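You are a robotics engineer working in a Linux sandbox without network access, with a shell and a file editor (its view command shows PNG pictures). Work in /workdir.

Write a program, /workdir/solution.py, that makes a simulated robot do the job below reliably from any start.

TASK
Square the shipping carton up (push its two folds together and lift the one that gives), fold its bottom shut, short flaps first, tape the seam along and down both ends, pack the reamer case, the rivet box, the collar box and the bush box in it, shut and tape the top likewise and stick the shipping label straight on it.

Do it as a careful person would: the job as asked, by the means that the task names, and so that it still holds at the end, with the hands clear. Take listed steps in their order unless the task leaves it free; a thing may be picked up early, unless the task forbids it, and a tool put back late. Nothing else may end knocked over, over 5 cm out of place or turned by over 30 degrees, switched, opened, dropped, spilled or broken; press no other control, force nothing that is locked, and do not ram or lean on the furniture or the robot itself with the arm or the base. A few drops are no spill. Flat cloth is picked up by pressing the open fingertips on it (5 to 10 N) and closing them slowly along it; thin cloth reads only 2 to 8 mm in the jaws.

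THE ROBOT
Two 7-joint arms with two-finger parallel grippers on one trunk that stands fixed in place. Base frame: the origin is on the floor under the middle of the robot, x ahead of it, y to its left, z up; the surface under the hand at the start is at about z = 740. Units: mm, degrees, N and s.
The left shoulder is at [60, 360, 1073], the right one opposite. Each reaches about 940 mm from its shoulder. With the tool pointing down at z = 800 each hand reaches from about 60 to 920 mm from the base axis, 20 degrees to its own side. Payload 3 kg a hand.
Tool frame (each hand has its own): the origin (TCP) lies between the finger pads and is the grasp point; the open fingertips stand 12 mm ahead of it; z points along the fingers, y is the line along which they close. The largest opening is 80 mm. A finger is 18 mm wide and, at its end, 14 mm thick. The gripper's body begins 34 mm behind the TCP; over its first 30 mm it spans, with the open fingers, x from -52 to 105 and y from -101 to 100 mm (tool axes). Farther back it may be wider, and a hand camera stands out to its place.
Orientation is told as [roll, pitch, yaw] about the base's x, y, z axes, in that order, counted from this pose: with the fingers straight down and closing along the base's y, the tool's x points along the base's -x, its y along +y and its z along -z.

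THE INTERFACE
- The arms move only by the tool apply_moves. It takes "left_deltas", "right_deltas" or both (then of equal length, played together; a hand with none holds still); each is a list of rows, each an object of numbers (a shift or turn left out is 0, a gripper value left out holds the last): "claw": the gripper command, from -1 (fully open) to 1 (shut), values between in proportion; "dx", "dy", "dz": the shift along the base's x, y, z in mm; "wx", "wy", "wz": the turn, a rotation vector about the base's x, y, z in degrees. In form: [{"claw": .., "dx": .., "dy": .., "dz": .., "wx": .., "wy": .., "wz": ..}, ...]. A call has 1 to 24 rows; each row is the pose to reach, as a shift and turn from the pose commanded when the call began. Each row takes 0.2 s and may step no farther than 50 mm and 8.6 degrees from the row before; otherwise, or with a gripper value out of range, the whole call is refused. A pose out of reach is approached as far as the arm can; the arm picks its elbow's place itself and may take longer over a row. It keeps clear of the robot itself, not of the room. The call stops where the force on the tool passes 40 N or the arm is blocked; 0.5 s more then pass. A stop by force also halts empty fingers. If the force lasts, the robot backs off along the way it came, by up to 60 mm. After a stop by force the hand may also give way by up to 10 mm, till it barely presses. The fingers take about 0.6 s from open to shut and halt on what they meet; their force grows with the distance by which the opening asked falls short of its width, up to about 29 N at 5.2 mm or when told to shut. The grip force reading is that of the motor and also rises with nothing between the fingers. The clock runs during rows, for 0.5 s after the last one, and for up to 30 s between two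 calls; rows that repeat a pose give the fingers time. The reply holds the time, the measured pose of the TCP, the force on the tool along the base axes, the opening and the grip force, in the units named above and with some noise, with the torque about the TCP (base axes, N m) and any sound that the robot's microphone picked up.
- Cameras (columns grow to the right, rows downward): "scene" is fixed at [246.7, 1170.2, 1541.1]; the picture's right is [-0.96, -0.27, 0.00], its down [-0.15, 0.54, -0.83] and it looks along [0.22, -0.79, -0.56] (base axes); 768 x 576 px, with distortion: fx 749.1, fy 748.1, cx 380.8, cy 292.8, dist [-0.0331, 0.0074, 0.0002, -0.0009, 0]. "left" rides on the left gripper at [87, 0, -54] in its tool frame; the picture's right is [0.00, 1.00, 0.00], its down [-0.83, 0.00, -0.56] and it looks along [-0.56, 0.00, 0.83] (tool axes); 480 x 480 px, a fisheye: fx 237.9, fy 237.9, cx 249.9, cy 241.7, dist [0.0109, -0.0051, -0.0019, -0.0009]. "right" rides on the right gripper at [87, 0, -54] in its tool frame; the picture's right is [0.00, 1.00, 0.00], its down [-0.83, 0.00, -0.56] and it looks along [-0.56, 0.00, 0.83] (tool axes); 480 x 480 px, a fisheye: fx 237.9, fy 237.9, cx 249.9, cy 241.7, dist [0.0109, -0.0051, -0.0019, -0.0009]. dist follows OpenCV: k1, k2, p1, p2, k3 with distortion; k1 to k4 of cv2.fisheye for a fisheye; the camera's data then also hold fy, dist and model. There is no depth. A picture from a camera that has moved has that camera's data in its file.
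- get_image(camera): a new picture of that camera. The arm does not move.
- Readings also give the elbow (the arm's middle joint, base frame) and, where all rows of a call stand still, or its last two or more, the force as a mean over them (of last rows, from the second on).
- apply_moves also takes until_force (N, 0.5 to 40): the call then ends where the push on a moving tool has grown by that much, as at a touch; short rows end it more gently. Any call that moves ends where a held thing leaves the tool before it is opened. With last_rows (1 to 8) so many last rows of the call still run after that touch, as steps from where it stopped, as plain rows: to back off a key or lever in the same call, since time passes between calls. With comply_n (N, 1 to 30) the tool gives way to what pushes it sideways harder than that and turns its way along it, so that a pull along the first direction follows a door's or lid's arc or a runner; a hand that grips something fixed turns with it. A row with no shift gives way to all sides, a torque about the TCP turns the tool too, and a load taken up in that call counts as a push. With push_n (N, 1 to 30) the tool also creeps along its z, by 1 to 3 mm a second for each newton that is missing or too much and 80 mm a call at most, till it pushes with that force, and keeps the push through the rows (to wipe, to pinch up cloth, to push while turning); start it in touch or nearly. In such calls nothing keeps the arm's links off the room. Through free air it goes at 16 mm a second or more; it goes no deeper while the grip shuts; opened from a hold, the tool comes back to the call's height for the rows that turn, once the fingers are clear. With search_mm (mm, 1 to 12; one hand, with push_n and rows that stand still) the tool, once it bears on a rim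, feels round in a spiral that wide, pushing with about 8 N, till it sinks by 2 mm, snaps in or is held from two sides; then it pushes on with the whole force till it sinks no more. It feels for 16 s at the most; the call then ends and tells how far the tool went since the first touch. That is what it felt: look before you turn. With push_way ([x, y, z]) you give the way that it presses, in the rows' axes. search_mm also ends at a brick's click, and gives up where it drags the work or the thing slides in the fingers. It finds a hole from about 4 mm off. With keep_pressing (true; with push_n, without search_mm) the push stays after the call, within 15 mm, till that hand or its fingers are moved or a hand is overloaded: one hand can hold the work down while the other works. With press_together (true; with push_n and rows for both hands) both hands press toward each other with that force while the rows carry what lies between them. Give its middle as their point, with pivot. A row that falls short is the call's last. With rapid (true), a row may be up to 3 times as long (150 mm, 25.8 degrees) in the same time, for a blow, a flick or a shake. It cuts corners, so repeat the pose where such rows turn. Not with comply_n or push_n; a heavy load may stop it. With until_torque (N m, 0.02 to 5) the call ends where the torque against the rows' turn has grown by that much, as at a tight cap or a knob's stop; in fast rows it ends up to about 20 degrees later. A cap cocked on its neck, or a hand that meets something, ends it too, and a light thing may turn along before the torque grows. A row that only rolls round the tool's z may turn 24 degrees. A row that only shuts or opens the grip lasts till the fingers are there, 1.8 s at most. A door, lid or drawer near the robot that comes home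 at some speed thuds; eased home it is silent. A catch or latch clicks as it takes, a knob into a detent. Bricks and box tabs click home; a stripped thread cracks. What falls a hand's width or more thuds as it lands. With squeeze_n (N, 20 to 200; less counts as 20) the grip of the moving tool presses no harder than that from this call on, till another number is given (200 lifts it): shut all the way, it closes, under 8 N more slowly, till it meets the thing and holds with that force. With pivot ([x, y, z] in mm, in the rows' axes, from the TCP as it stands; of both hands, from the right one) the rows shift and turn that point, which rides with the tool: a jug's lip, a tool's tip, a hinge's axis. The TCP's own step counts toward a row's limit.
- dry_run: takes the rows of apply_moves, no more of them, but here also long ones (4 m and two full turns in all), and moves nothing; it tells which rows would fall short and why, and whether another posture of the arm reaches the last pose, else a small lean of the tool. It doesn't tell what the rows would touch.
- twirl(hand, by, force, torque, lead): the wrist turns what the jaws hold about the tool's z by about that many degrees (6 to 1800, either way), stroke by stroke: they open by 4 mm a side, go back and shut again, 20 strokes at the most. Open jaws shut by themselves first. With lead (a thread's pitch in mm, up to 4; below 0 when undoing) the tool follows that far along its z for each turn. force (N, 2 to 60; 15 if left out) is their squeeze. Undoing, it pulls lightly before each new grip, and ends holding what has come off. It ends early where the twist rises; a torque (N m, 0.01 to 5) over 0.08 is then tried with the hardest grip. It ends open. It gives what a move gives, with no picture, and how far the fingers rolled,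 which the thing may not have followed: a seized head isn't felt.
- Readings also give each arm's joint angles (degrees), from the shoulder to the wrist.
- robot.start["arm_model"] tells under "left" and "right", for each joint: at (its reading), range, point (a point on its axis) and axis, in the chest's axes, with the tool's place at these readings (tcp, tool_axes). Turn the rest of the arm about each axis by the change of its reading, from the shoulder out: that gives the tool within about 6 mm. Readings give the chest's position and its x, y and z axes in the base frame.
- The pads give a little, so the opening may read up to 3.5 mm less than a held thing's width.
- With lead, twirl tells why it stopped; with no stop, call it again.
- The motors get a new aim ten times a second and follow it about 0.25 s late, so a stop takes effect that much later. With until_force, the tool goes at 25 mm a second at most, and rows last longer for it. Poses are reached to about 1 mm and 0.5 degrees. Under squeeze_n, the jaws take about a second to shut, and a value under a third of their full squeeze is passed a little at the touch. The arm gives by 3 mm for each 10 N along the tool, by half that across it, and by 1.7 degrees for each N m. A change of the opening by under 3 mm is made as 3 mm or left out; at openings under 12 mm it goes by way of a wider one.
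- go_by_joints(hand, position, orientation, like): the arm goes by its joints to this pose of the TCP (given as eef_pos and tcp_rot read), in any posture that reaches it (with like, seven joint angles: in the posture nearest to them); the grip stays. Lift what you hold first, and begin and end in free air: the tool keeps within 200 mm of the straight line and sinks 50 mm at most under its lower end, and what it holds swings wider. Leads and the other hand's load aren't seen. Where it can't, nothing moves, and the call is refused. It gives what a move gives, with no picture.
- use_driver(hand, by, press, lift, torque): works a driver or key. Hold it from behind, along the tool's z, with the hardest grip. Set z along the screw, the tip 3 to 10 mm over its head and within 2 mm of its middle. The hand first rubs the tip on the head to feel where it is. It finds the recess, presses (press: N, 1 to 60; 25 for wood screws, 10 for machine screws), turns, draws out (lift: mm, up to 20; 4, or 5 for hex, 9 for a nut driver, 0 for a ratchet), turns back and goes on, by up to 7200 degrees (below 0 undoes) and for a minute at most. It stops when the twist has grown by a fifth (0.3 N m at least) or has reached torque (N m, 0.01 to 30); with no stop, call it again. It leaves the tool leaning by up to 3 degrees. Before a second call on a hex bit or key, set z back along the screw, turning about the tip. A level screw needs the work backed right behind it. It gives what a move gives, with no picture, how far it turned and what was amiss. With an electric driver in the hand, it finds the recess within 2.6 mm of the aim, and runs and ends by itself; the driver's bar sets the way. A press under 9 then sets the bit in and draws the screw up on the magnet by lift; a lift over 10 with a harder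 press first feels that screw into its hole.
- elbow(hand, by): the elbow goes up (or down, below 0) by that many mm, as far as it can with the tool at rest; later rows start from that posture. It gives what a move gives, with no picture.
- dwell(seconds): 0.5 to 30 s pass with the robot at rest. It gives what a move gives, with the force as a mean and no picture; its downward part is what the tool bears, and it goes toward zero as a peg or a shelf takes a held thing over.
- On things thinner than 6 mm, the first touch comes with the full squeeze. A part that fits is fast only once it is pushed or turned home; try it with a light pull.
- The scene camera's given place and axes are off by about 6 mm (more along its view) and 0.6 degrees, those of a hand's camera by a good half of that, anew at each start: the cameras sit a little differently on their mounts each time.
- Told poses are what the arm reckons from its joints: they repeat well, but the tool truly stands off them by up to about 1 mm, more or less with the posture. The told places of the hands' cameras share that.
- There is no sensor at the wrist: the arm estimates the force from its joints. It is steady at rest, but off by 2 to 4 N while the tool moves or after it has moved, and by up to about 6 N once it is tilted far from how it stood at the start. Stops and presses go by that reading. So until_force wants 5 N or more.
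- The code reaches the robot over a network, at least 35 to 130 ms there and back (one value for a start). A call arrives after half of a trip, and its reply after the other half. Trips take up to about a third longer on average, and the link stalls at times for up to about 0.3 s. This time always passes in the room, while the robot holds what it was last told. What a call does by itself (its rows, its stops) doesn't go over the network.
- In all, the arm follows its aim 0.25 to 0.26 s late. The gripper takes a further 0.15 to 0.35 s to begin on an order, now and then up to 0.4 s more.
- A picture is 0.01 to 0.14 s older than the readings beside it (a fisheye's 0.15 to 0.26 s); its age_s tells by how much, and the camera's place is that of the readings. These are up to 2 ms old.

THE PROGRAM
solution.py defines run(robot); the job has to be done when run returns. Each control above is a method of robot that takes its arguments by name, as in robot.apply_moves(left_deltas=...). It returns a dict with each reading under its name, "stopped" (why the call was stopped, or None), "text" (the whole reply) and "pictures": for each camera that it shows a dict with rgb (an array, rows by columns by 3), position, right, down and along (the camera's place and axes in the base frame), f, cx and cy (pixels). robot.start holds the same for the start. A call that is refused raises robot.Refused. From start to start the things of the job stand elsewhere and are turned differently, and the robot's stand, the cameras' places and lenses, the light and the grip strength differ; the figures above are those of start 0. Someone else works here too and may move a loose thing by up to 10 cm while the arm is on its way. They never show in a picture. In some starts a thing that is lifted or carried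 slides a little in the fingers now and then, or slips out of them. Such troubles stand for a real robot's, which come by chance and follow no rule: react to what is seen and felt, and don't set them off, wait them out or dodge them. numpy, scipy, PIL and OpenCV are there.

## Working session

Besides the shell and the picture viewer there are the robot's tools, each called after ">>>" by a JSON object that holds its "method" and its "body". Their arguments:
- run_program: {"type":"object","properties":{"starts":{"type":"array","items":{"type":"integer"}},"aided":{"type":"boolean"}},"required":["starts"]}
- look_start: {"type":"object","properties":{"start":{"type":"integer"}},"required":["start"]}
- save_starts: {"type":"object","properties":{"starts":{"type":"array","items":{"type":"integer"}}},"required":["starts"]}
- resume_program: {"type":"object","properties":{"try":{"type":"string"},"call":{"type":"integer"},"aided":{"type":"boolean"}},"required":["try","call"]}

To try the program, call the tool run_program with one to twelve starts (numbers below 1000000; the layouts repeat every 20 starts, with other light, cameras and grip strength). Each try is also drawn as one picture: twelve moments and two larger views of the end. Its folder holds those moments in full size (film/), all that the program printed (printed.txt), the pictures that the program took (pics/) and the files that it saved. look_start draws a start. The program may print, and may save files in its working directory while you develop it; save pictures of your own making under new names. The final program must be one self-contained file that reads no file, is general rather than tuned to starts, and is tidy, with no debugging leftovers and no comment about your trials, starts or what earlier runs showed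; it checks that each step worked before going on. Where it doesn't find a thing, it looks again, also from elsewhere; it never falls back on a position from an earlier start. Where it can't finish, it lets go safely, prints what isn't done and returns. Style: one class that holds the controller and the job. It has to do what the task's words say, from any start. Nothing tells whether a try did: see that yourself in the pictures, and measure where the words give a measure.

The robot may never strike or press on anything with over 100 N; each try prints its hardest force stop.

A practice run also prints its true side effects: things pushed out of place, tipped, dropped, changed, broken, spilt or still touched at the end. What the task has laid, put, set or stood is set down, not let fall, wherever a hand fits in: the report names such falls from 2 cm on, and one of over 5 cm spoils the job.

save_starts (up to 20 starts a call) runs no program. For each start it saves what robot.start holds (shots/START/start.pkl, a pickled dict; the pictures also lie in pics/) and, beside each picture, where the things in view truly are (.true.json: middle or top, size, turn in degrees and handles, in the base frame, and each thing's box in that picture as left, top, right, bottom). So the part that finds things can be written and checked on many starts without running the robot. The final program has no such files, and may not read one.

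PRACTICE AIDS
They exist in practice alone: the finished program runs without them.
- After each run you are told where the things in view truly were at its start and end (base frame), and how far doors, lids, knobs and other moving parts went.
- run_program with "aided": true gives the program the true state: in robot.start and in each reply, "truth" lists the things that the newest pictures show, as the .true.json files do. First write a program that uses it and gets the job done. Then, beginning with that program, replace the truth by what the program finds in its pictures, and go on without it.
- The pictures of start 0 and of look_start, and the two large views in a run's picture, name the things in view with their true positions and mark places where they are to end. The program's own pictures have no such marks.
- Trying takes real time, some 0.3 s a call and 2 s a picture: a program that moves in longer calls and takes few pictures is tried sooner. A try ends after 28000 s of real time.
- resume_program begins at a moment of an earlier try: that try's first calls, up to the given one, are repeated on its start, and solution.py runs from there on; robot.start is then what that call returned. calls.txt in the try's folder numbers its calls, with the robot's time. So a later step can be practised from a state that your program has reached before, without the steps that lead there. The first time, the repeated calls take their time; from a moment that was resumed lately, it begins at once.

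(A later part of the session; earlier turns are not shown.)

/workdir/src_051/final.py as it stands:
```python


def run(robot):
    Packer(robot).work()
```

```bash
cd /workdir/src; wc -l p*.py aid.py t.py final.py; cat p1_head.py p2_motion.py
```

```text
  148 p1_head.py
  404 p1_see.py
  143 p2_motion.py
   92 p3_vision.py
  792 p4_job.py
   90 aid.py
    3 t.py
    4 final.py
 1676 total
"""Make up a shipping carton, pack four boxes in it, tape it shut and label it.

Poses are 4 x 4 matrices in the base frame (mm, degrees). The frame of the standing carton
lies in the middle of its walls, with x along the seam, away from the robot, and z up.
"""
import contextlib
import functools
import itertools
import math
from types import SimpleNamespace

import cv2
import numpy as np
from scipy.optimize import least_squares
from scipy.spatial.transform import Rotation

X, Y, Z = np.eye(3)
TABLE = 740.0
DOWN = np.diag([-1.0, 1.0, -1.0])
HANDS = ("left", "right")
SIDE = {"left": 1, "right": -1}


def sin(degrees):
    return math.sin(math.radians(degrees))


def cos(degrees):
    return math.cos(math.radians(degrees))


def wrap(angle, period=360.0, middle=0.0):
    return (angle - middle + period / 2) % period - period / 2 + middle


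def rot(axis, degrees):
    return Rotation.from_rotvec(np.asarray(axis, float) * degrees, degrees=True).as_matrix()


def frame(origin=(0, 0, 0), axes=np.eye(3)):
    pose = np.eye(4)
    pose[:3, :3], pose[:3, 3] = axes, origin
    return pose


def level(x, y, z, yaw=0.0):
    return frame((x, y, z), rot(Z, yaw))


def shift(x, y, z):
    return frame((x, y, z))


def turn(axis, degrees):
    return frame(axes=rot(axis, degrees))


def place(pose, points):
    return np.asarray(points, float) @ pose[:3, :3].T + pose[:3, 3]


def yaw_of(pose):
    return math.degrees(math.atan2(pose[1, 0], pose[0, 0]))


def tool(point, along, x):
    """Tool pose with the TCP at point, the fingers along a direction and the camera toward x."""
    z, x = np.asarray(along, float), np.asarray(x, float)
    return frame(point, np.stack([x, np.cross(z, x), z], 1))


def leaning(outward, lean, tip):
    """Tool that leans outward, camera on that side, with its fingertips' inner edge at tip."""
    outward = np.asarray(outward, float)
    x, z = outward * cos(lean) - Z * sin(lean), -outward * sin(lean) - Z * cos(lean)
    return tool(np.asarray(tip, float) - 12 * z - 9 * x, z, x)


def gap(start, end):
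    """Shift and rotation vector from one pose to another."""
    turning = Rotation.from_matrix(end[:3, :3] @ start[:3, :3].T).as_rotvec(degrees=True)
    return end[:3, 3] - start[:3, 3], turning


def apart(start, end):
    return tuple(np.linalg.norm(part) for part in gap(start, end))


def blend(start, end, share):
    step, turning = gap(start, end)
    return frame(start[:3, 3] + share * step, rot(turning, share) @ start[:3, :3])


def raised(poses, height):
    return [shift(0, 0, height) @ pose for pose in poses]


def descent(pose):
    return [shift(0, 0, height) @ pose for height in range(0, 101, 20)]


def rim(outline, count=6):
    """Points spread along the edges of an outline."""
    edges = np.roll(outline, -1, 0) - outline
    return np.concatenate([outline + edges * k / count for k in range(count)])


def clearance(points, outlines):
    """Least distance of points from convex outlines, seen from above; below zero inside one."""
    least = np.inf
    for outline in outlines:
        corners = outline[:, :2]
        edges = np.roll(corners, -1, 0) - corners
        offsets = points[:, None, :2] - corners
        along = np.clip((offsets * edges).sum(2) / (edges ** 2).sum(1), 0, 1)
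        distance = np.linalg.norm(offsets - along[..., None] * edges, axis=2).min(1)
        inside = np.ptp(1 * (edges[:, 0] * offsets[..., 1] > edges[:, 1] * offsets[..., 0]), axis=1) == 0
        least = np.where(inside, -distance, distance).min(initial=least)
    return least


def rectangle(pose, x0, x1, y0, y1):
    return place(pose, [(x0, y0, 0), (x1, y0, 0), (x1, y1, 0), (x0, y1, 0)])


BOXES = {
    "rivet box": (85, 55, 36),
    "collar box": (70, 50, 36),
    "bush box": (60, 45, 34),
    "reamer case": (125, 40, 24),
}
COLOURS = {"rivet box": "blue", "collar box": "green", "bush box": "pale", "reamer case": "orange"}
PACKED = {  # grip on the box; place of the TCP, side of the camera and pitch in the carton's frame
    "bush box": ((0, 17), (0, 14, 1), -Y, 6),
    "collar box": ((0, 17), (0, -14, 1), Y, 6),
    "reamer case": ((1, 0), (8, -27, 31), -X, 0),
    "rivet box": ((1, -6), (8, 27, 36), -X, 0),
}
WALLS = ((Y, 78, 108, 52), (-Y, 78, 108, 52), (X, 108, 78, 47), (-X, 108, 78, 47))  # side, distance, half width, top
OPEN, SPREAD, FOLDED, CLOSED = (0, 0, 0, 0), (-49, -49, 0, 0), (48, 48, 85, 85), (90, 90, 90, 90)  # flap angles
OUTLOOKS = ((560, 330, 1150, 25, -100), (470, 230, 1200, 15, 0), (400, 380, 1130, 15, -40), (620, 190, 1150, 20, 40))
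HAND_BODY = [(105, 15, -48), (20, 101, -34), (-20, 101, -34), (-52, 15, -46),
             (-52, -15, -46), (-20, -101, -34), (20, -101, -34), (105, -15, -48)]
ELBOW_UP, ELBOW_OUT = [0, -20, 0, 140, 0, 60, -50], [-45, 40, 60, 125, -90, 35, -20]  # joint angles
GUN_GRIP = 53  # in the gun's frame, which lies mid-handle with x toward the roll
GUN_OUTLINE = ((-60, 0), (77, -30), (248, -46), (248, 30), (187, 80), (77, 80))
ROLLER = np.array([236.0, -34.0, 0.0])
CAMERA = tool((87, 0, -54), (-sin(34), 0, cos(34)), Y)  # in the frame of its tool


class Trouble(Exception):
    """A step did not work."""


def require(condition, complaint):
    if not condition:
        raise Trouble(complaint)


class Packer:
    def __init__(self, robot):
        self.robot = robot
        self.now = robot.start
        self.aim = {hand: self.pose(hand) for hand in HANDS}
        self.sounds = ""
        self.mount = {hand: np.eye(4) for hand in HANDS}
        self.wood, self.boxes, self.sizes = {}, {}, dict(BOXES)
        self.gun = self.gun_home = self.label = self.carton = self.flaps = self.spot = None
        self.near_edge = self.left_edge = self.leaflet = None
        self.tumbled = set()
        self.foot = None  # how far the squared carton reaches below its middle
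        self.load = {}  # what a hand holds, as the way to put it down

    # ---------------------------------------------------------------- moving

    def call(self, name, **arguments):
        reply = getattr(self.robot, name)(**arguments)
        if "left_eef_pos" in reply:
            self.now = reply
        self.sounds += f" {reply.get('heard') or ''}"
        return reply

    def pose(self, hand):
        turned = Rotation.from_euler("xyz", self.now[hand + "_tcp_rot"], degrees=True)
        return frame(self.now[hand + "_eef_pos"], turned.as_matrix() @ DOWN)

    def force(self, hand):
        return np.array(self.now[hand + "_ft_force"])

    def opening(self, hand):
        return self.now[hand + "_opening"]

    def move(self, left=None, right=None, opening=None, mm=40, deg=8, hold=0, **options):
        """Lead the hands through poses, in step. True if an until_force touch ended the move."""
        paths = {hand: [path] if isinstance(path, np.ndarray) else list(path)
                 for hand, path in zip(HANDS, (left, right)) if path is not None}
        rows, last = [], {hand: self.aim[hand] for hand in paths}
        for index in range(max(map(len, paths.values()))):
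            goal = {hand: path[min(index, len(path) - 1)] for hand, path in paths.items()}
            sizes = [apart(last[hand], goal[hand]) for hand in paths]
            count = max(1, math.ceil(max(max(far / mm, angle / deg) for far, angle in sizes) - 1e-6))
            rows += [{hand: blend(last[hand], goal[hand], (k + 1) / count) for hand in paths}
                     for k in range(count)]
            last = goal
        rows += [last] * hold
        for first in range(0, len(rows), 24):
            if self.play(rows[first:first + 24], opening, options):
                return True
        return False

    def play(self, rows, opening, options):
        deltas = {}
        for hand in rows[0]:
            claw = {} if opening is None else {"claw": 1 - opening / 40}
            steps = [np.concatenate(gap(self.aim[hand], row[hand])).tolist() for row in rows]
            deltas[hand + "_deltas"] = [dict(zip(("dx", "dy", "dz", "wx", "wy", "wz"), step), **claw)
                                        for step in steps]
        reply = self.call("apply_moves", **deltas, **options)
        short = False
        for hand, goal in rows[-1].items():
            far, angle = apart(goal, self.pose(hand))
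            give = 6 + 0.6 * np.linalg.norm(self.force(hand))
            short |= "out of reach" in reply["text"] and (far > give or angle > give)
        for hand, goal in rows[-1].items():
            self.aim[hand] = self.pose(hand) if short or reply["stopped"] else goal
        stop = (reply["stopped"] or "").split(";")[0]
        touched = "as much as was asked" in stop
        require(touched or not stop, stop)
        require(touched or not short, "a pose is out of reach")
        return touched

    def both(self, pairs, **options):
        left, right = zip(*pairs)
        return self.move(left, right, **options)

    def one(self, hand, path, **options):
        return self.move(**{hand: path}, **options)

    def grip(self, hand, opening, hold=2):
        self.one(hand, self.aim[hand], opening=opening, hold=hold)
        return self.opening(hand)

    @staticmethod
    def heading(hand, pose):
        """Yaw of a tool, counted within the travel of that hand's last joint."""
        camera = pose[:2, 0] - pose[:2, 2] * pose[2, 0] / min(pose[2, 2], -0.3)
        return wrap(math.degrees(math.atan2(-camera[1], -camera[0])), 360, -55 * SIDE[hand])

    @staticmethod
    def stretch(hand, pose):
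        """Distance from the shoulder to the wrist for a tool pose."""
        return np.linalg.norm(place(pose, (0, 0, -207)) - (60, 360 * SIDE[hand], 1073))

    def route(self, hand, goal, height):
        """Up to a height, across to above the goal, turning the way that the wrist can, and down."""
        start = self.aim[hand]
        above = [shift(0, 0, max(0, height - pose[2, 3])) @ pose for pose in (start, goal)]
        first, second = self.heading(hand, start), self.heading(hand, goal)
        middle = blend(*above, 0.5)
        if abs(first - second) > 140:
            middle[:3, :3] = rot(Z, (first + second) / 2) @ DOWN
        while self.stretch(hand, middle) < 300:
            middle[0, 3] += 10
        return [above[0], middle, above[1], goal]

    def travel(self, left=None, right=None, height=1010, **options):
        goals = {hand: goal for hand, goal in zip(HANDS, (left, right)) if goal is not None}
        self.move(**{hand: self.route(hand, goal, height) for hand, goal in goals.items()},
                  **{"mm": 48, "deg": 8.4, **options})

    def aside(self, hand, yaw=0):
        """Waiting pose of a hand beside the working spot; yaw counts toward camera outward."""
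        middle = 0 if self.spot is None else self.spot[1]
        return frame((480, middle + 340 * SIDE[hand], 1060), rot(Z, -yaw * SIDE[hand]) @ DOWN)

    def stand_by(self, hands=HANDS, yaw=0, **options):
        """Take hands to their waiting poses, with the elbows up."""
        self.travel(**{hand: self.aside(hand, yaw) for hand in hands}, **options)
        for hand in hands:
            joints = self.now[hand + "_joint angles"]
            if max(abs(joints[2]), abs(joints[4])) > 35:
                with contextlib.suppress(self.robot.Refused):
                    self.go_by_joints(hand, self.aside(hand, yaw), ELBOW_UP[:6] + [-yaw])

    def go_by_joints(self, hand, goal, like):
        """Go to a pose through free air, into the posture nearest to the given joint angles."""
        angles = Rotation.from_matrix(goal[:3, :3] @ DOWN).as_euler("xyz", degrees=True)
        reply = self.call("go_by_joints", hand=hand, position=goal[:3, 3].tolist(),
                          orientation=angles.tolist(), like=like)
        self.aim[hand] = self.pose(hand) if reply["stopped"] else goal
        require(not reply["stopped"], reply["stopped"])
```

```bash
cd /workdir/src; sed -n 1,420p p4_job.py
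```

```text
    # ---------------------------------------------------------------- making room

    def footprint(self, name, pose=None):
        length, width, _ = self.sizes[name]
        pose = self.boxes[name] if pose is None else pose
        return rectangle(pose, -length / 2, length / 2, -width / 2, width / 2)

    def fixtures(self):
        """Outlines of what must stay where it is: gun, label feeder, and the leaflet with what it hides."""
        return [rectangle(self.gun, -62, 80, -14, 14), rectangle(self.gun, 77, 187, -30, 80),
                rectangle(self.gun, 187, 248, -46, 30), rectangle(self.label, -35, 86, -61, 61),
                place(self.leaflet, [(0, -215, 0), (300, -400, 0), (300, 400, 0), (0, 215, 0)])]

    def footprints(self, but):
        return [self.footprint(name) for name in self.boxes if name != but]

    def choose_spot(self):
        """Where the carton is worked on: clear of the fixtures, its near end within the gun's reach."""
        for x in range(560, 400, -5):
            y = math.sqrt(248 ** 2 - (x - 365) ** 2) - 153
            while clearance(rim(rectangle(level(x, y, 0), -135, 135, -300, 110), 12),
                                 self.fixtures()[:4]) < 15:
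                y += 5
            if clearance(rim(rectangle(level(x, y, 0), -135, 135, -260, 110)),
                              self.fixtures()[4:]) > 25:
                break
        self.spot = np.array([max(x, self.near_edge + 130), y])

    def slide_path(self, flat):
        """Poses of the flat carton on its way to the working spot, kept off the fixtures."""
        start, goal = flat @ shift(75, 0, 0), level(*self.spot, TABLE, -90) @ shift(75, 0, 0)

        def path(bulge):
            return [frame(math.sin(math.pi * share) ** 0.5 * bulge) @ blend(start, goal, share)
                    @ shift(-75, 0, 0) for share in np.linspace(0, 1, 13)]

        def merit(bulge):
            rims = [rim(rectangle(pose, -105, 255, -126, 126), 10) for pose in path(bulge)[1:]]
            return min(clearance(np.concatenate(rims), self.fixtures()), 20) - 0.05 * np.abs(bulge).sum()

        return path(max((np.array([x, y, 0]) for x in range(-90, 1, 30) for y in (0, 30, 60)), key=merit))

    def swept(self):
        """Outlines of where the carton and the hands will be while it is slid, squared, turned and packed."""
        here = level(*self.spot, TABLE)
        outlines = [rectangle(here, -160, 160, -270, 100), rectangle(here, -100, 100, 0, 140),
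                    rectangle(here, -45, 45, 0, 155)]
        if self.foot is None:
            outlines += [rectangle(pose, -105, 255, -126, 126) for pose in self.slide_path(self.carton)]
        return outlines

    def reach(self, hand, poses):
        """How far the least convenient of some poses lies within the reach of an arm."""
        return min(min(250 - abs(self.stretch(hand, pose) - 545), 125 - abs(self.heading(hand, pose) + 45 * SIDE[hand]))
                   for pose in poses)

    def room(self, poses, opening, target, carton=None):
        """Least room between a hand in some poses and all things but its target."""
        fingers = rim(rectangle(shift(0, 0, 12), -10, 10, -opening / 2 - 14, opening / 2 + 14), 3)
        body = rim(np.array(HAND_BODY, float), 3)
        points = np.concatenate([place(pose, [*fingers, *body, *(body - 60 * Z)]) for pose in poses])
        solids = [(self.footprint(name), self.sizes[name][2]) for name in self.boxes if name != target]
        solids += list(zip(self.fixtures(), (45, 58, 58, 76)))[3 * (target == "tape gun"):]
        rooms = [clearance(points[points[:, 2] < TABLE + height + 4], [outline]) for outline, height in solids]
        x, y, z = place(np.linalg.inv(self.leaflet), points).T
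        rooms.append(np.maximum(np.abs(y) - 217, 0.59 * z - 0.81 * x - 4).min())
        if self.foot or carton is not None:
            x, y, z = place(np.linalg.inv(self.carton if self.foot else carton), points).T
            flare = 58 * (self.flaps == SPREAD or not self.foot) * np.interp(z, (48, 95, 115, 125), (0, 1, 1, 0))
            rooms.append(np.max([np.abs(x) - 111, np.abs(y) - 80 - flare, z - 130], 0).min())
        return min(rooms)

    def in_the_way(self, name):
        return clearance(rim(self.footprint(name)), self.swept()) < 8 or self.best_grasp(name, True).room < 4

    def make_room(self):
        """Set the boxes aside that lie in the way or could not be taken for packing."""
        self.stand_by()
        views = self.look(*HANDS)
        for name in self.boxes:
            self.find_box(name, views, good=0.25)
        for _ in range(12):
            blocking = [name for name in self.boxes if self.in_the_way(name)]
            if not blocking:
                return
            self.set_aside(min(blocking, key=lambda name: self.best_grasp(name, False).cost
                               - 0.2 * self.boxes[name][1, 3]))
        raise Trouble("the boxes could not be moved out of the way")

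    def free_place(self, name):
        others, fixtures, swept, options = self.footprints(name), self.fixtures(), self.swept(), []
        for x, y, yaw in itertools.product(np.arange(self.near_edge + 50, 760, 15),
                                           np.arange(self.spot[1] + 130, self.left_edge - 30, 15), (0, 90)):
            pose = level(x, y, TABLE + self.sizes[name][2], yaw)
            edge = rim(self.footprint(name, pose), 4)
            room = min(clearance(edge, others) - 30, clearance(edge, fixtures) - 35,
                       edge[:, 0].min() - self.near_edge - 20, self.left_edge - edge[:, 1].max() - 20)
            if room > -20:
                cramped = max(0, 320 - math.hypot(x - 60, y - 360))
                remote = abs(y - self.left_edge) + abs(x - self.spot[0] - 50) / 4
                options.append((min(room, 8) - 0.3 * cramped - 0.01 * remote, pose))
        for _, pose in sorted(options, key=lambda option: -option[0]):
            if clearance(rim(self.footprint(name, pose)), swept) > 15 and self.best_grasp(name, True, pose).room > 12:
                return pose
        raise Trouble(f"there is no free place for the {name}")

    # ---------------------------------------------------------------- handling the boxes, with the left hand

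    def best_grasp(self, name, packing, box=None):
        """The best grasp on a box: shallow and at its set place for packing, else deep and anywhere.

        A grip names the size that the jaws span and how far toward the camera they take it.
        """
        box, size, depth = self.boxes[name] if box is None else box, self.sizes[name], 9 if packing else 18
        grips = [(1, offset) for offset in (0, -8, 8, -16, 16)] + [(0, 0)] * (size[0] <= 70)
        carton, options = level(*self.spot, TABLE + 53) if packing else None, []
        grips, pitches = ([PACKED[name][0]], [0]) if packing else (grips, (0, 18, 35))
        for (across, offset), way, pitch, lean in itertools.product(grips, (-1, 1), pitches, (0, -5, 5, -10, 10)):
            upright = box @ turn(Z, 90 * (1 - across)) @ tool((way * offset, 0, 12 - depth + abs(lean) / 4), -Z, way * X)
            pose, upright = upright @ turn(X, lean) @ turn(Y, pitch), upright @ turn(Y, pitch)
            opening = min(80, size[across] + 16)
            room = min(self.room(descent(pose), opening, name, carton), self.reach("left", descent(pose)))
            cost = (30 * max(0, 8 - room) + abs(self.heading("left", pose) + 40) / 4
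                    + max(0, 320 - self.stretch("left", shift(0, 0, 90) @ pose))
                    + 2 * abs(lean) + pitch + 3 * abs(offset) * (not packing) + 50 * (1 - across))
            options.append(SimpleNamespace(cost=cost, room=room, upright=upright, pose=pose, opening=opening,
                                           span=size[across], depth=depth))
        return min(options, key=lambda option: option.cost)

    def carry(self, goal, **options):
        """Lead the left hand low over the boxes where its way is clear, else above everything."""
        start = self.aim["left"]
        for height in (0, 830, 900, 960, 1040):
            corners = [start] + self.route("left", goal, max(height, goal[2, 3]))
            way = [blend(*pair, share) for pair in zip(corners[1:3], corners[2:4]) for share in np.linspace(0.1, 1, 10)]
            short = np.linalg.norm(goal[:2, 3] - start[:2, 3]) < 20 and apart(start, goal)[1] < 15
            if short or height and self.room(way + raised(way, -35), 80, self.load.get("left", [""])[0]) > 12:
                break
        self.travel(left=goal, height=max(height, goal[2, 3]), **options)

    def hover(self, name, packing):
        """Follow a box until it is seen where it was expected. Returns the grasp, if there is room for one."""
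        self.travel(right=frame((420, -540, 1100), DOWN))
        moved = True
        for _ in range(6):
            before, grasp = self.boxes[name], self.best_grasp(name, packing)
            if grasp.room < 0 or not moved:
                return grasp if grasp.room >= 0 else None
            self.carry(shift(0, 0, 90) @ grasp.pose, opening=grasp.opening, hold=1)
            self.find_box(name, self.look("left"))
            moved = apart(before, self.boxes[name])[0] > 15
        raise Trouble(f"the {name} does not stay in one place")

    def pick(self, name, grasp):
        """Grasp a box and lift it. Returns the tool's pose in the frame of the box's top."""
        self.carry(shift(0, 0, grasp.depth + 8) @ grasp.pose, opening=grasp.opening, mm=25)
        require(not self.move(left=grasp.pose, mm=5, hold=1, until_force=10), f"the fingers missed the {name}")
        require(abs(self.grip("left", 0, 3) - grasp.span) < 5, f"the fingers did not close on the {name}")
        box, held = self.boxes[name], np.linalg.inv(self.boxes[name]) @ grasp.upright
        self.load["left"] = name, lambda: self.set_down(name, held, box)
        self.move(left=shift(0, 0, 45) @ grasp.upright, mm=15)
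        require(self.opening("left") > grasp.span - 5, f"the {name} slipped out")
        return held

    def release(self, hand, extra):
        self.grip(hand, min(80, self.opening(hand) + extra))
        del self.load[hand]

    def set_down(self, name, held, box):
        pose = max((box @ turn(Z, half) @ held for half in (0, 180)),
                   key=lambda pose: min(8, self.room(descent(pose), self.opening("left") + 14, name),
                                        self.reach("left", descent(pose)))
                   - abs(self.heading("left", pose) + 40) / 120)
        self.carry(shift(0, 0, 16) @ pose)
        self.move(left=shift(0, 0, -1) @ pose, mm=4, hold=1, until_force=8)
        self.release("left", 14)
        self.move(left=shift(0, 0, 90) @ pose, hold=1)
        self.boxes[name] = box

    def drag(self, name):
        """Press on a box that there is no room to grasp, and draw it into the open."""
        box, options = self.boxes[name], []
        for angle, distance in itertools.product(range(0, 360, 20), (50, 90, 130)):
            way = rot(Z, angle) @ X
            poses = [leaning(way, 32, box[:3, 3] + (10 + step) * way) for step in np.linspace(0, distance, 5)]
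            goal = frame(distance * way) @ box
            edge = np.concatenate([rim(self.footprint(name, blend(box, goal, share))) for share in (0.3, 0.65, 1)])
            room = min(self.room(poses + raised(poses, 15) + descent(poses[-1]), 20, name),
                       clearance(edge, self.footprints(name) + self.fixtures()),
                       edge[:, 0].min() - self.near_edge, self.left_edge - edge[:, 1].max(),
                       self.reach("left", poses + descent(poses[-1])))
            options.append((min(room, 10), room, poses, goal, distance))
        options = sorted(options, key=lambda option: -option[0])[:16]
        _, room, poses, goal, _ = max(options, key=lambda option: 3 * option[0] - option[4] / 20
                                      + min(self.best_grasp(name, False, option[3]).room, 25))
        require(room > -6, f"there is no room to get at the {name}")
        self.carry(shift(0, 0, 150) @ poses[-1], opening=80, hold=1)
        self.find_box(name, self.look("left"), good=0.25)
        if apart(box, self.boxes[name])[0] < 12:
            self.move(left=raised([poses[-1], poses[0]], 15), opening=20, mm=25)
            require(self.move(left=shift(0, 0, -12) @ poses[0], mm=2, until_force=7), f"the fingers missed the {name}")
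            self.move(left=self.aim["left"], hold=3, push_n=9, push_way=[0, 0, -1])
            self.move(left=frame(goal[:3, 3] - box[:3, 3]) @ self.aim["left"], mm=10, push_n=9, push_way=[0, 0, -1])
            self.aim["left"] = self.pose("left")
            self.move(left=raised(poses[-1:], 20) + raised(poses[-1:], 150), opening=20, hold=1)
            self.boxes[name] = goal

    def set_aside(self, name):
        """Carry a box to a free place, or at least get it a step nearer to that."""
        grasp = self.hover(name, False)
        if grasp is None:
            self.drag(name)
        else:
            goal = self.free_place(name)
            self.set_down(name, self.pick(name, grasp), goal)
            self.find_box(name, self.look("left"))

    # ---------------------------------------------------------------- squaring and turning

    def slide_flat(self):
        """Press the fingertips of both hands on the flat carton and slide it to the working spot."""
        def hands(pose, height):
            return [pose @ between @ tool(125 * outward + height * Z, -Z, outward) for outward in (-X, X)]

        for _ in range(8):
            before, between = self.carton, shift(75, 0, 0) @ turn(Z, wrap(-90 - yaw_of(self.carton)) / -2)
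            self.travel(*hands(before, 160), height=900, opening=60, hold=1)
            self.find_flat(self.look(*HANDS), around(place(before, (75, 0, 0)), 120))
            path = self.slide_path(self.carton)
            far, angle = apart(path[0], path[-1])
            if far < 10 and angle < 3:
                return
            if apart(before, self.carton)[0] > 20:
                if any(self.in_the_way(name) for name in self.boxes):
                    self.make_room()
                continue
            self.both([hands(self.carton, 45)])
            self.both([hands(self.carton, 24)], mm=5)
            self.both([hands(self.carton, 24)], hold=5, push_n=9)
            self.both([hands(pose, 24) for pose in path], mm=15, deg=5, hold=1, push_n=9)
            self.both([hands(path[-1], 80)], hold=1)
            self.aim = {hand: self.pose(hand) for hand in HANDS}
            self.carton = path[-1]
        raise Trouble("the flat carton could not be slid to the working spot")

    @staticmethod
    def on_folds(flat, angle, lift, pinch, lean_left=0.0, lean_right=0.0):
        """Both hands on the folds of a carton opened by angle, its front wall lifted by lift."""
        corner = np.array([105, 0, 3 * max(cos(lift), cos(angle - lift))])
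        first = corner + 210 * np.array([-cos(lift), 0, sin(lift)])
        second = corner + 150 * np.array([cos(angle - lift), 0, sin(angle - lift)])
        inward = pinch * (second - first) / np.linalg.norm(second - first)
        card_left = 3 * max(sin(lift + lean_left), sin(angle - lift - lean_left))
        card_right = 3 * max(sin(angle - lift + lean_right), sin(lift - lean_right))
        left = frame(first + inward, rot(Y, -lean_left)) @ tool((-9 - card_left, 0, 11), -Z, -X)
        right = frame(second - inward, rot(Y, lean_right)) @ tool(
            (9 + card_right, 0, 11 - 5 * min(1, angle / 30) * (angle > lift)), -Z, X)
        left[2, 3] = max(left[2, 3], 1.5 + 12 * cos(lean_left) + 9 * sin(lean_left))
        return flat @ left, flat @ right

    def square(self, overbend=134):
        """Push the folds together, lift the one that gives, and bend past square so that it stays."""
        self.make_room()
        self.slide_flat()
        flat = self.carton

        def beside(off, height):
            return (flat @ tool((-105 - off, 0, height), -Z, -X), flat @ tool((255 + off, 0, height), -Z, X))

        def opened(angle, lift=None):
            if lift is None:
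                lift = np.interp(angle, (22, 40, 60, 90, 110, 130, 150), (22, 28, 30, 39, 48, 62, 74))
            return self.on_folds(flat, angle, lift, 1.5, min(42, max(0, angle - lift - 47)), max(0, lift - 47))

        self.stand_by(yaw=90, opening=60)
        self.both([beside(22, 150), beside(22, 30)])
        self.both([beside(22, 14)], mm=8)
        self.both([beside(9, 14)], mm=4)
        self.both([self.on_folds(flat, 0, 0, 11)], mm=2, hold=2)
        self.both([self.on_folds(flat, a, a, pinch) for a, pinch in ((3, 11), (7, 11), (14, 6), (22, 3))], mm=3)
        self.both([self.on_folds(flat, a, lift, 3) for a, lift in ((30, 26), (40, 28), (50, 29))], mm=8)
        self.both([opened(angle) for angle in np.linspace(60, overbend, 10)], mm=12, hold=1)
        self.call("dwell", seconds=20)
        self.both([opened(angle) for angle in np.linspace(overbend, 104, 6)]
                  + [opened(*pair) for pair in np.linspace((104, 45), (88, 4), 5)], mm=15, hold=1)
        outward = flat[:3, 0]
        self.move(right=frame(55 * outward - 5 * Z) @ self.aim["right"], mm=8)
        self.move(left=frame(-25 * outward) @ self.aim["left"], mm=6, hold=1)
        self.carton, self.foot = flat @ shift(12, 0, 78) @ turn(X, 90), 126
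        require(abs(self.find_carton(OPEN).shear) < 11, "the carton did not stay square")

    def tip_over(self, start, half_width, across, grasp, goal, turning=90):
        """Pinch two walls, turn the carton about the line between the hands and set it down at goal.

        start has x from the left hand to the right one and z up; its -y side comes up.
        across holds the carton's reach from that line toward +y and toward -z.
        """
        up = rot(X, 0.39 * turning) @ Z

        def hands(pose, off):
            pair = []
            for outward in (-X, X):
                z, x = -(outward + up) * sin(45), (outward - up) * sin(45)
                pair.append(pose @ tool(outward * (half_width + off) + (0, *grasp) - 12 * z + 9 * x, z, x))
            return pair

        path = []
        for share in np.linspace(0, 1, 16):
            angle = share * turning
            height = TABLE + across[0] * sin(angle) + across[1] * cos(angle) + 10
            where = start[:2, 3] + (goal - start[:2, 3]) * share
            yaw = -90 + wrap(yaw_of(start) + 90) * (1 - share)
            path.append(level(*where, height, yaw) @ turn(X, -angle))
        self.stand_by(yaw=90, opening=52)
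        self.both([raised(hands(start, 45), 60), hands(start, 30)])
        self.both([hands(start, 10)], mm=10, hold=2)
        free = self.force("right") - self.force("left")
        for off in (-4, -6, -8):
            self.both([hands(start, off)], mm=2.5, hold=2)
            pinch = (self.force("right") - self.force("left") - free) @ start[:3, 0] / 2
            if pinch > 7:
                break
        require(pinch > 4, "the hands found no hold on the carton")
        self.both([hands(pose, off) for pose in path], mm=15, hold=1)
        landed = shift(0, 0, -9.5) @ path[-1]
        self.both([hands(landed, off)], mm=4, hold=1)
        self.both([hands(landed, 30)], mm=8)
        self.both([raised(hands(landed, 60), 50)])

    def put_right(self):
        """Lift the standing carton back to the working spot if it has come off it."""
        home = level(*self.spot, TABLE + self.foot)
        far, angle = apart(self.carton, home)
        if far > 25 or angle > 8:
            self.tip_over(self.carton @ turn(Z, -90), 78, (108, self.foot), (0, 25), self.spot, 0)
            self.carton = home
            self.find_carton(self.flaps)

    def stand_up(self):
        """Stand the tube on its top flaps."""
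        self.tip_over(self.carton @ turn(X, -90), 108, (126, 78), (0, 25), self.spot)
        self.carton = level(*self.spot, TABLE + self.foot, -90)
        self.find_carton(OPEN)

    def swing_round(self):
        """Turn the carton by a flap until its seam will point at the robot."""
        grasp, goal = tool((0, 76.5, 113), -Z, X), level(*self.spot, TABLE + self.foot, -180)
        self.stand_by(yaw=90, opening=40)
        self.move(right=[self.carton @ shift(0, 0, 60) @ grasp, self.carton @ grasp])
        require(self.grip("right", 0, 4) < 6, "the fingers missed the flap")
        self.move(right=[blend(self.carton, goal, share) @ shift(0, 0, 1) @ grasp
                         for share in np.linspace(0, 1, 13)], mm=20, hold=1)
        self.grip("right", 30)
        self.move(right=goal @ shift(0, 0, 60) @ grasp)
        self.carton = goal @ turn(Z, 180)
        self.find_carton(OPEN)

    def lay_down(self):
        """First quarter turn, about the long walls' middles: the taped end goes toward the leaflet."""
        self.tip_over(self.carton @ turn(Z, -90), 78, (108, 126), (0, 15), self.spot + (20, 0))
        self.carton = level(self.spot[0] + 20, self.spot[1], TABLE + 108) @ turn(Y, 90)
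        self.find_carton(CLOSED)

    def set_upright(self):
        """Second quarter turn: the taped end goes down."""
        self.tip_over(self.carton @ turn(Y, -90) @ turn(Z, -90), 78, (54, 108), (-25, 0), self.spot)
        self.carton, self.foot = level(*self.spot, TABLE + 53), 53
        self.find_carton(OPEN)

    # ---------------------------------------------------------------- folding

    def on_long_flap(self, outward, angle, reach, lean, off=0.0, inside=False):
        """Fingers on a long flap that is folded in by angle, reach from its hinge, off short of it."""
        hinge = 75 * outward + 51 * Z
        along, face = Z * cos(angle) - outward * sin(angle), outward * cos(angle) + Z * sin(angle)
        x, z = outward * cos(lean) - Z * sin(lean), -outward * sin(lean) - Z * cos(lean)
        if inside and angle + lean > 0:
            tip = hinge + 75 * along - off * x + (75 - reach) * z
        elif inside:
            tip = hinge + reach * along - off * face
        elif angle + lean < 90:
            tip = hinge + reach * along + (3 + off) * face + 18 * x
        else:
            tip = hinge + (reach - 18) * along + (3 + off) * face
        return self.carton @ leaning(outward, lean, tip)

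    def spread(self):
        """Bend both long flaps out, which makes room for the hands."""
        def hands(angle, off=0.0):
            return [self.on_long_flap(outward, angle, 55, 35, off, True) for outward in (Y, -Y)]

        self.put_right()
        self.stand_by(yaw=90, opening=60)
        self.both([raised(hands(0, -60), 70), raised(hands(0, 8), 35), hands(0, 8)])
        self.both([hands(angle) for angle in np.linspace(0, -90, 10)], hold=14)
        self.both([hands(angle) for angle in (-70, -50, -30)]
                  + [raised(hands(-30, -20), 50), raised(hands(-30, -80), 80)])
        require(self.find_carton(SPREAD).long_flaps.max() < -25, "the long flaps did not stay bent out")

    def fold_short_flaps(self):
        """Each hand takes one flap, so that their pushes cancel."""
        def hands(angle, off=0.0, height=0.0):
            reach = np.interp(angle, (0, 30, 55, 80), (60, 56, 40, 33))
            pair = []
            for end, outward in ((-X, Y), (X, -Y)):
                along, face = Z * cos(angle) - end * sin(angle), end * cos(angle) + Z * sin(angle)
                tip = (159 if angle <= 90 else 145) * end + (47 + height) * Z + reach * along + (3 + off) * face
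                pair.append(self.carton @ leaning(outward, 30, tip))
            return pair

        self.both([hands(0, 20, 75), hands(0, 12)], opening=80)
        self.both([hands(angle) for angle in (0, 8, 16, 24, 32, 42, 52, 62, 72, 81, 90, 100, 110)], mm=8, hold=10)
        self.both([hands(90), hands(70), hands(50), hands(50, 0, 70)])

    def fold_long_flaps(self):
        """The right hand keeps the short flaps down until the left long flap covers them."""
        def holder(height, y=-40):
            return self.carton @ leaning(-Y, 10, (0, y, height))

        def on(outward, angle, off=0.0):
```

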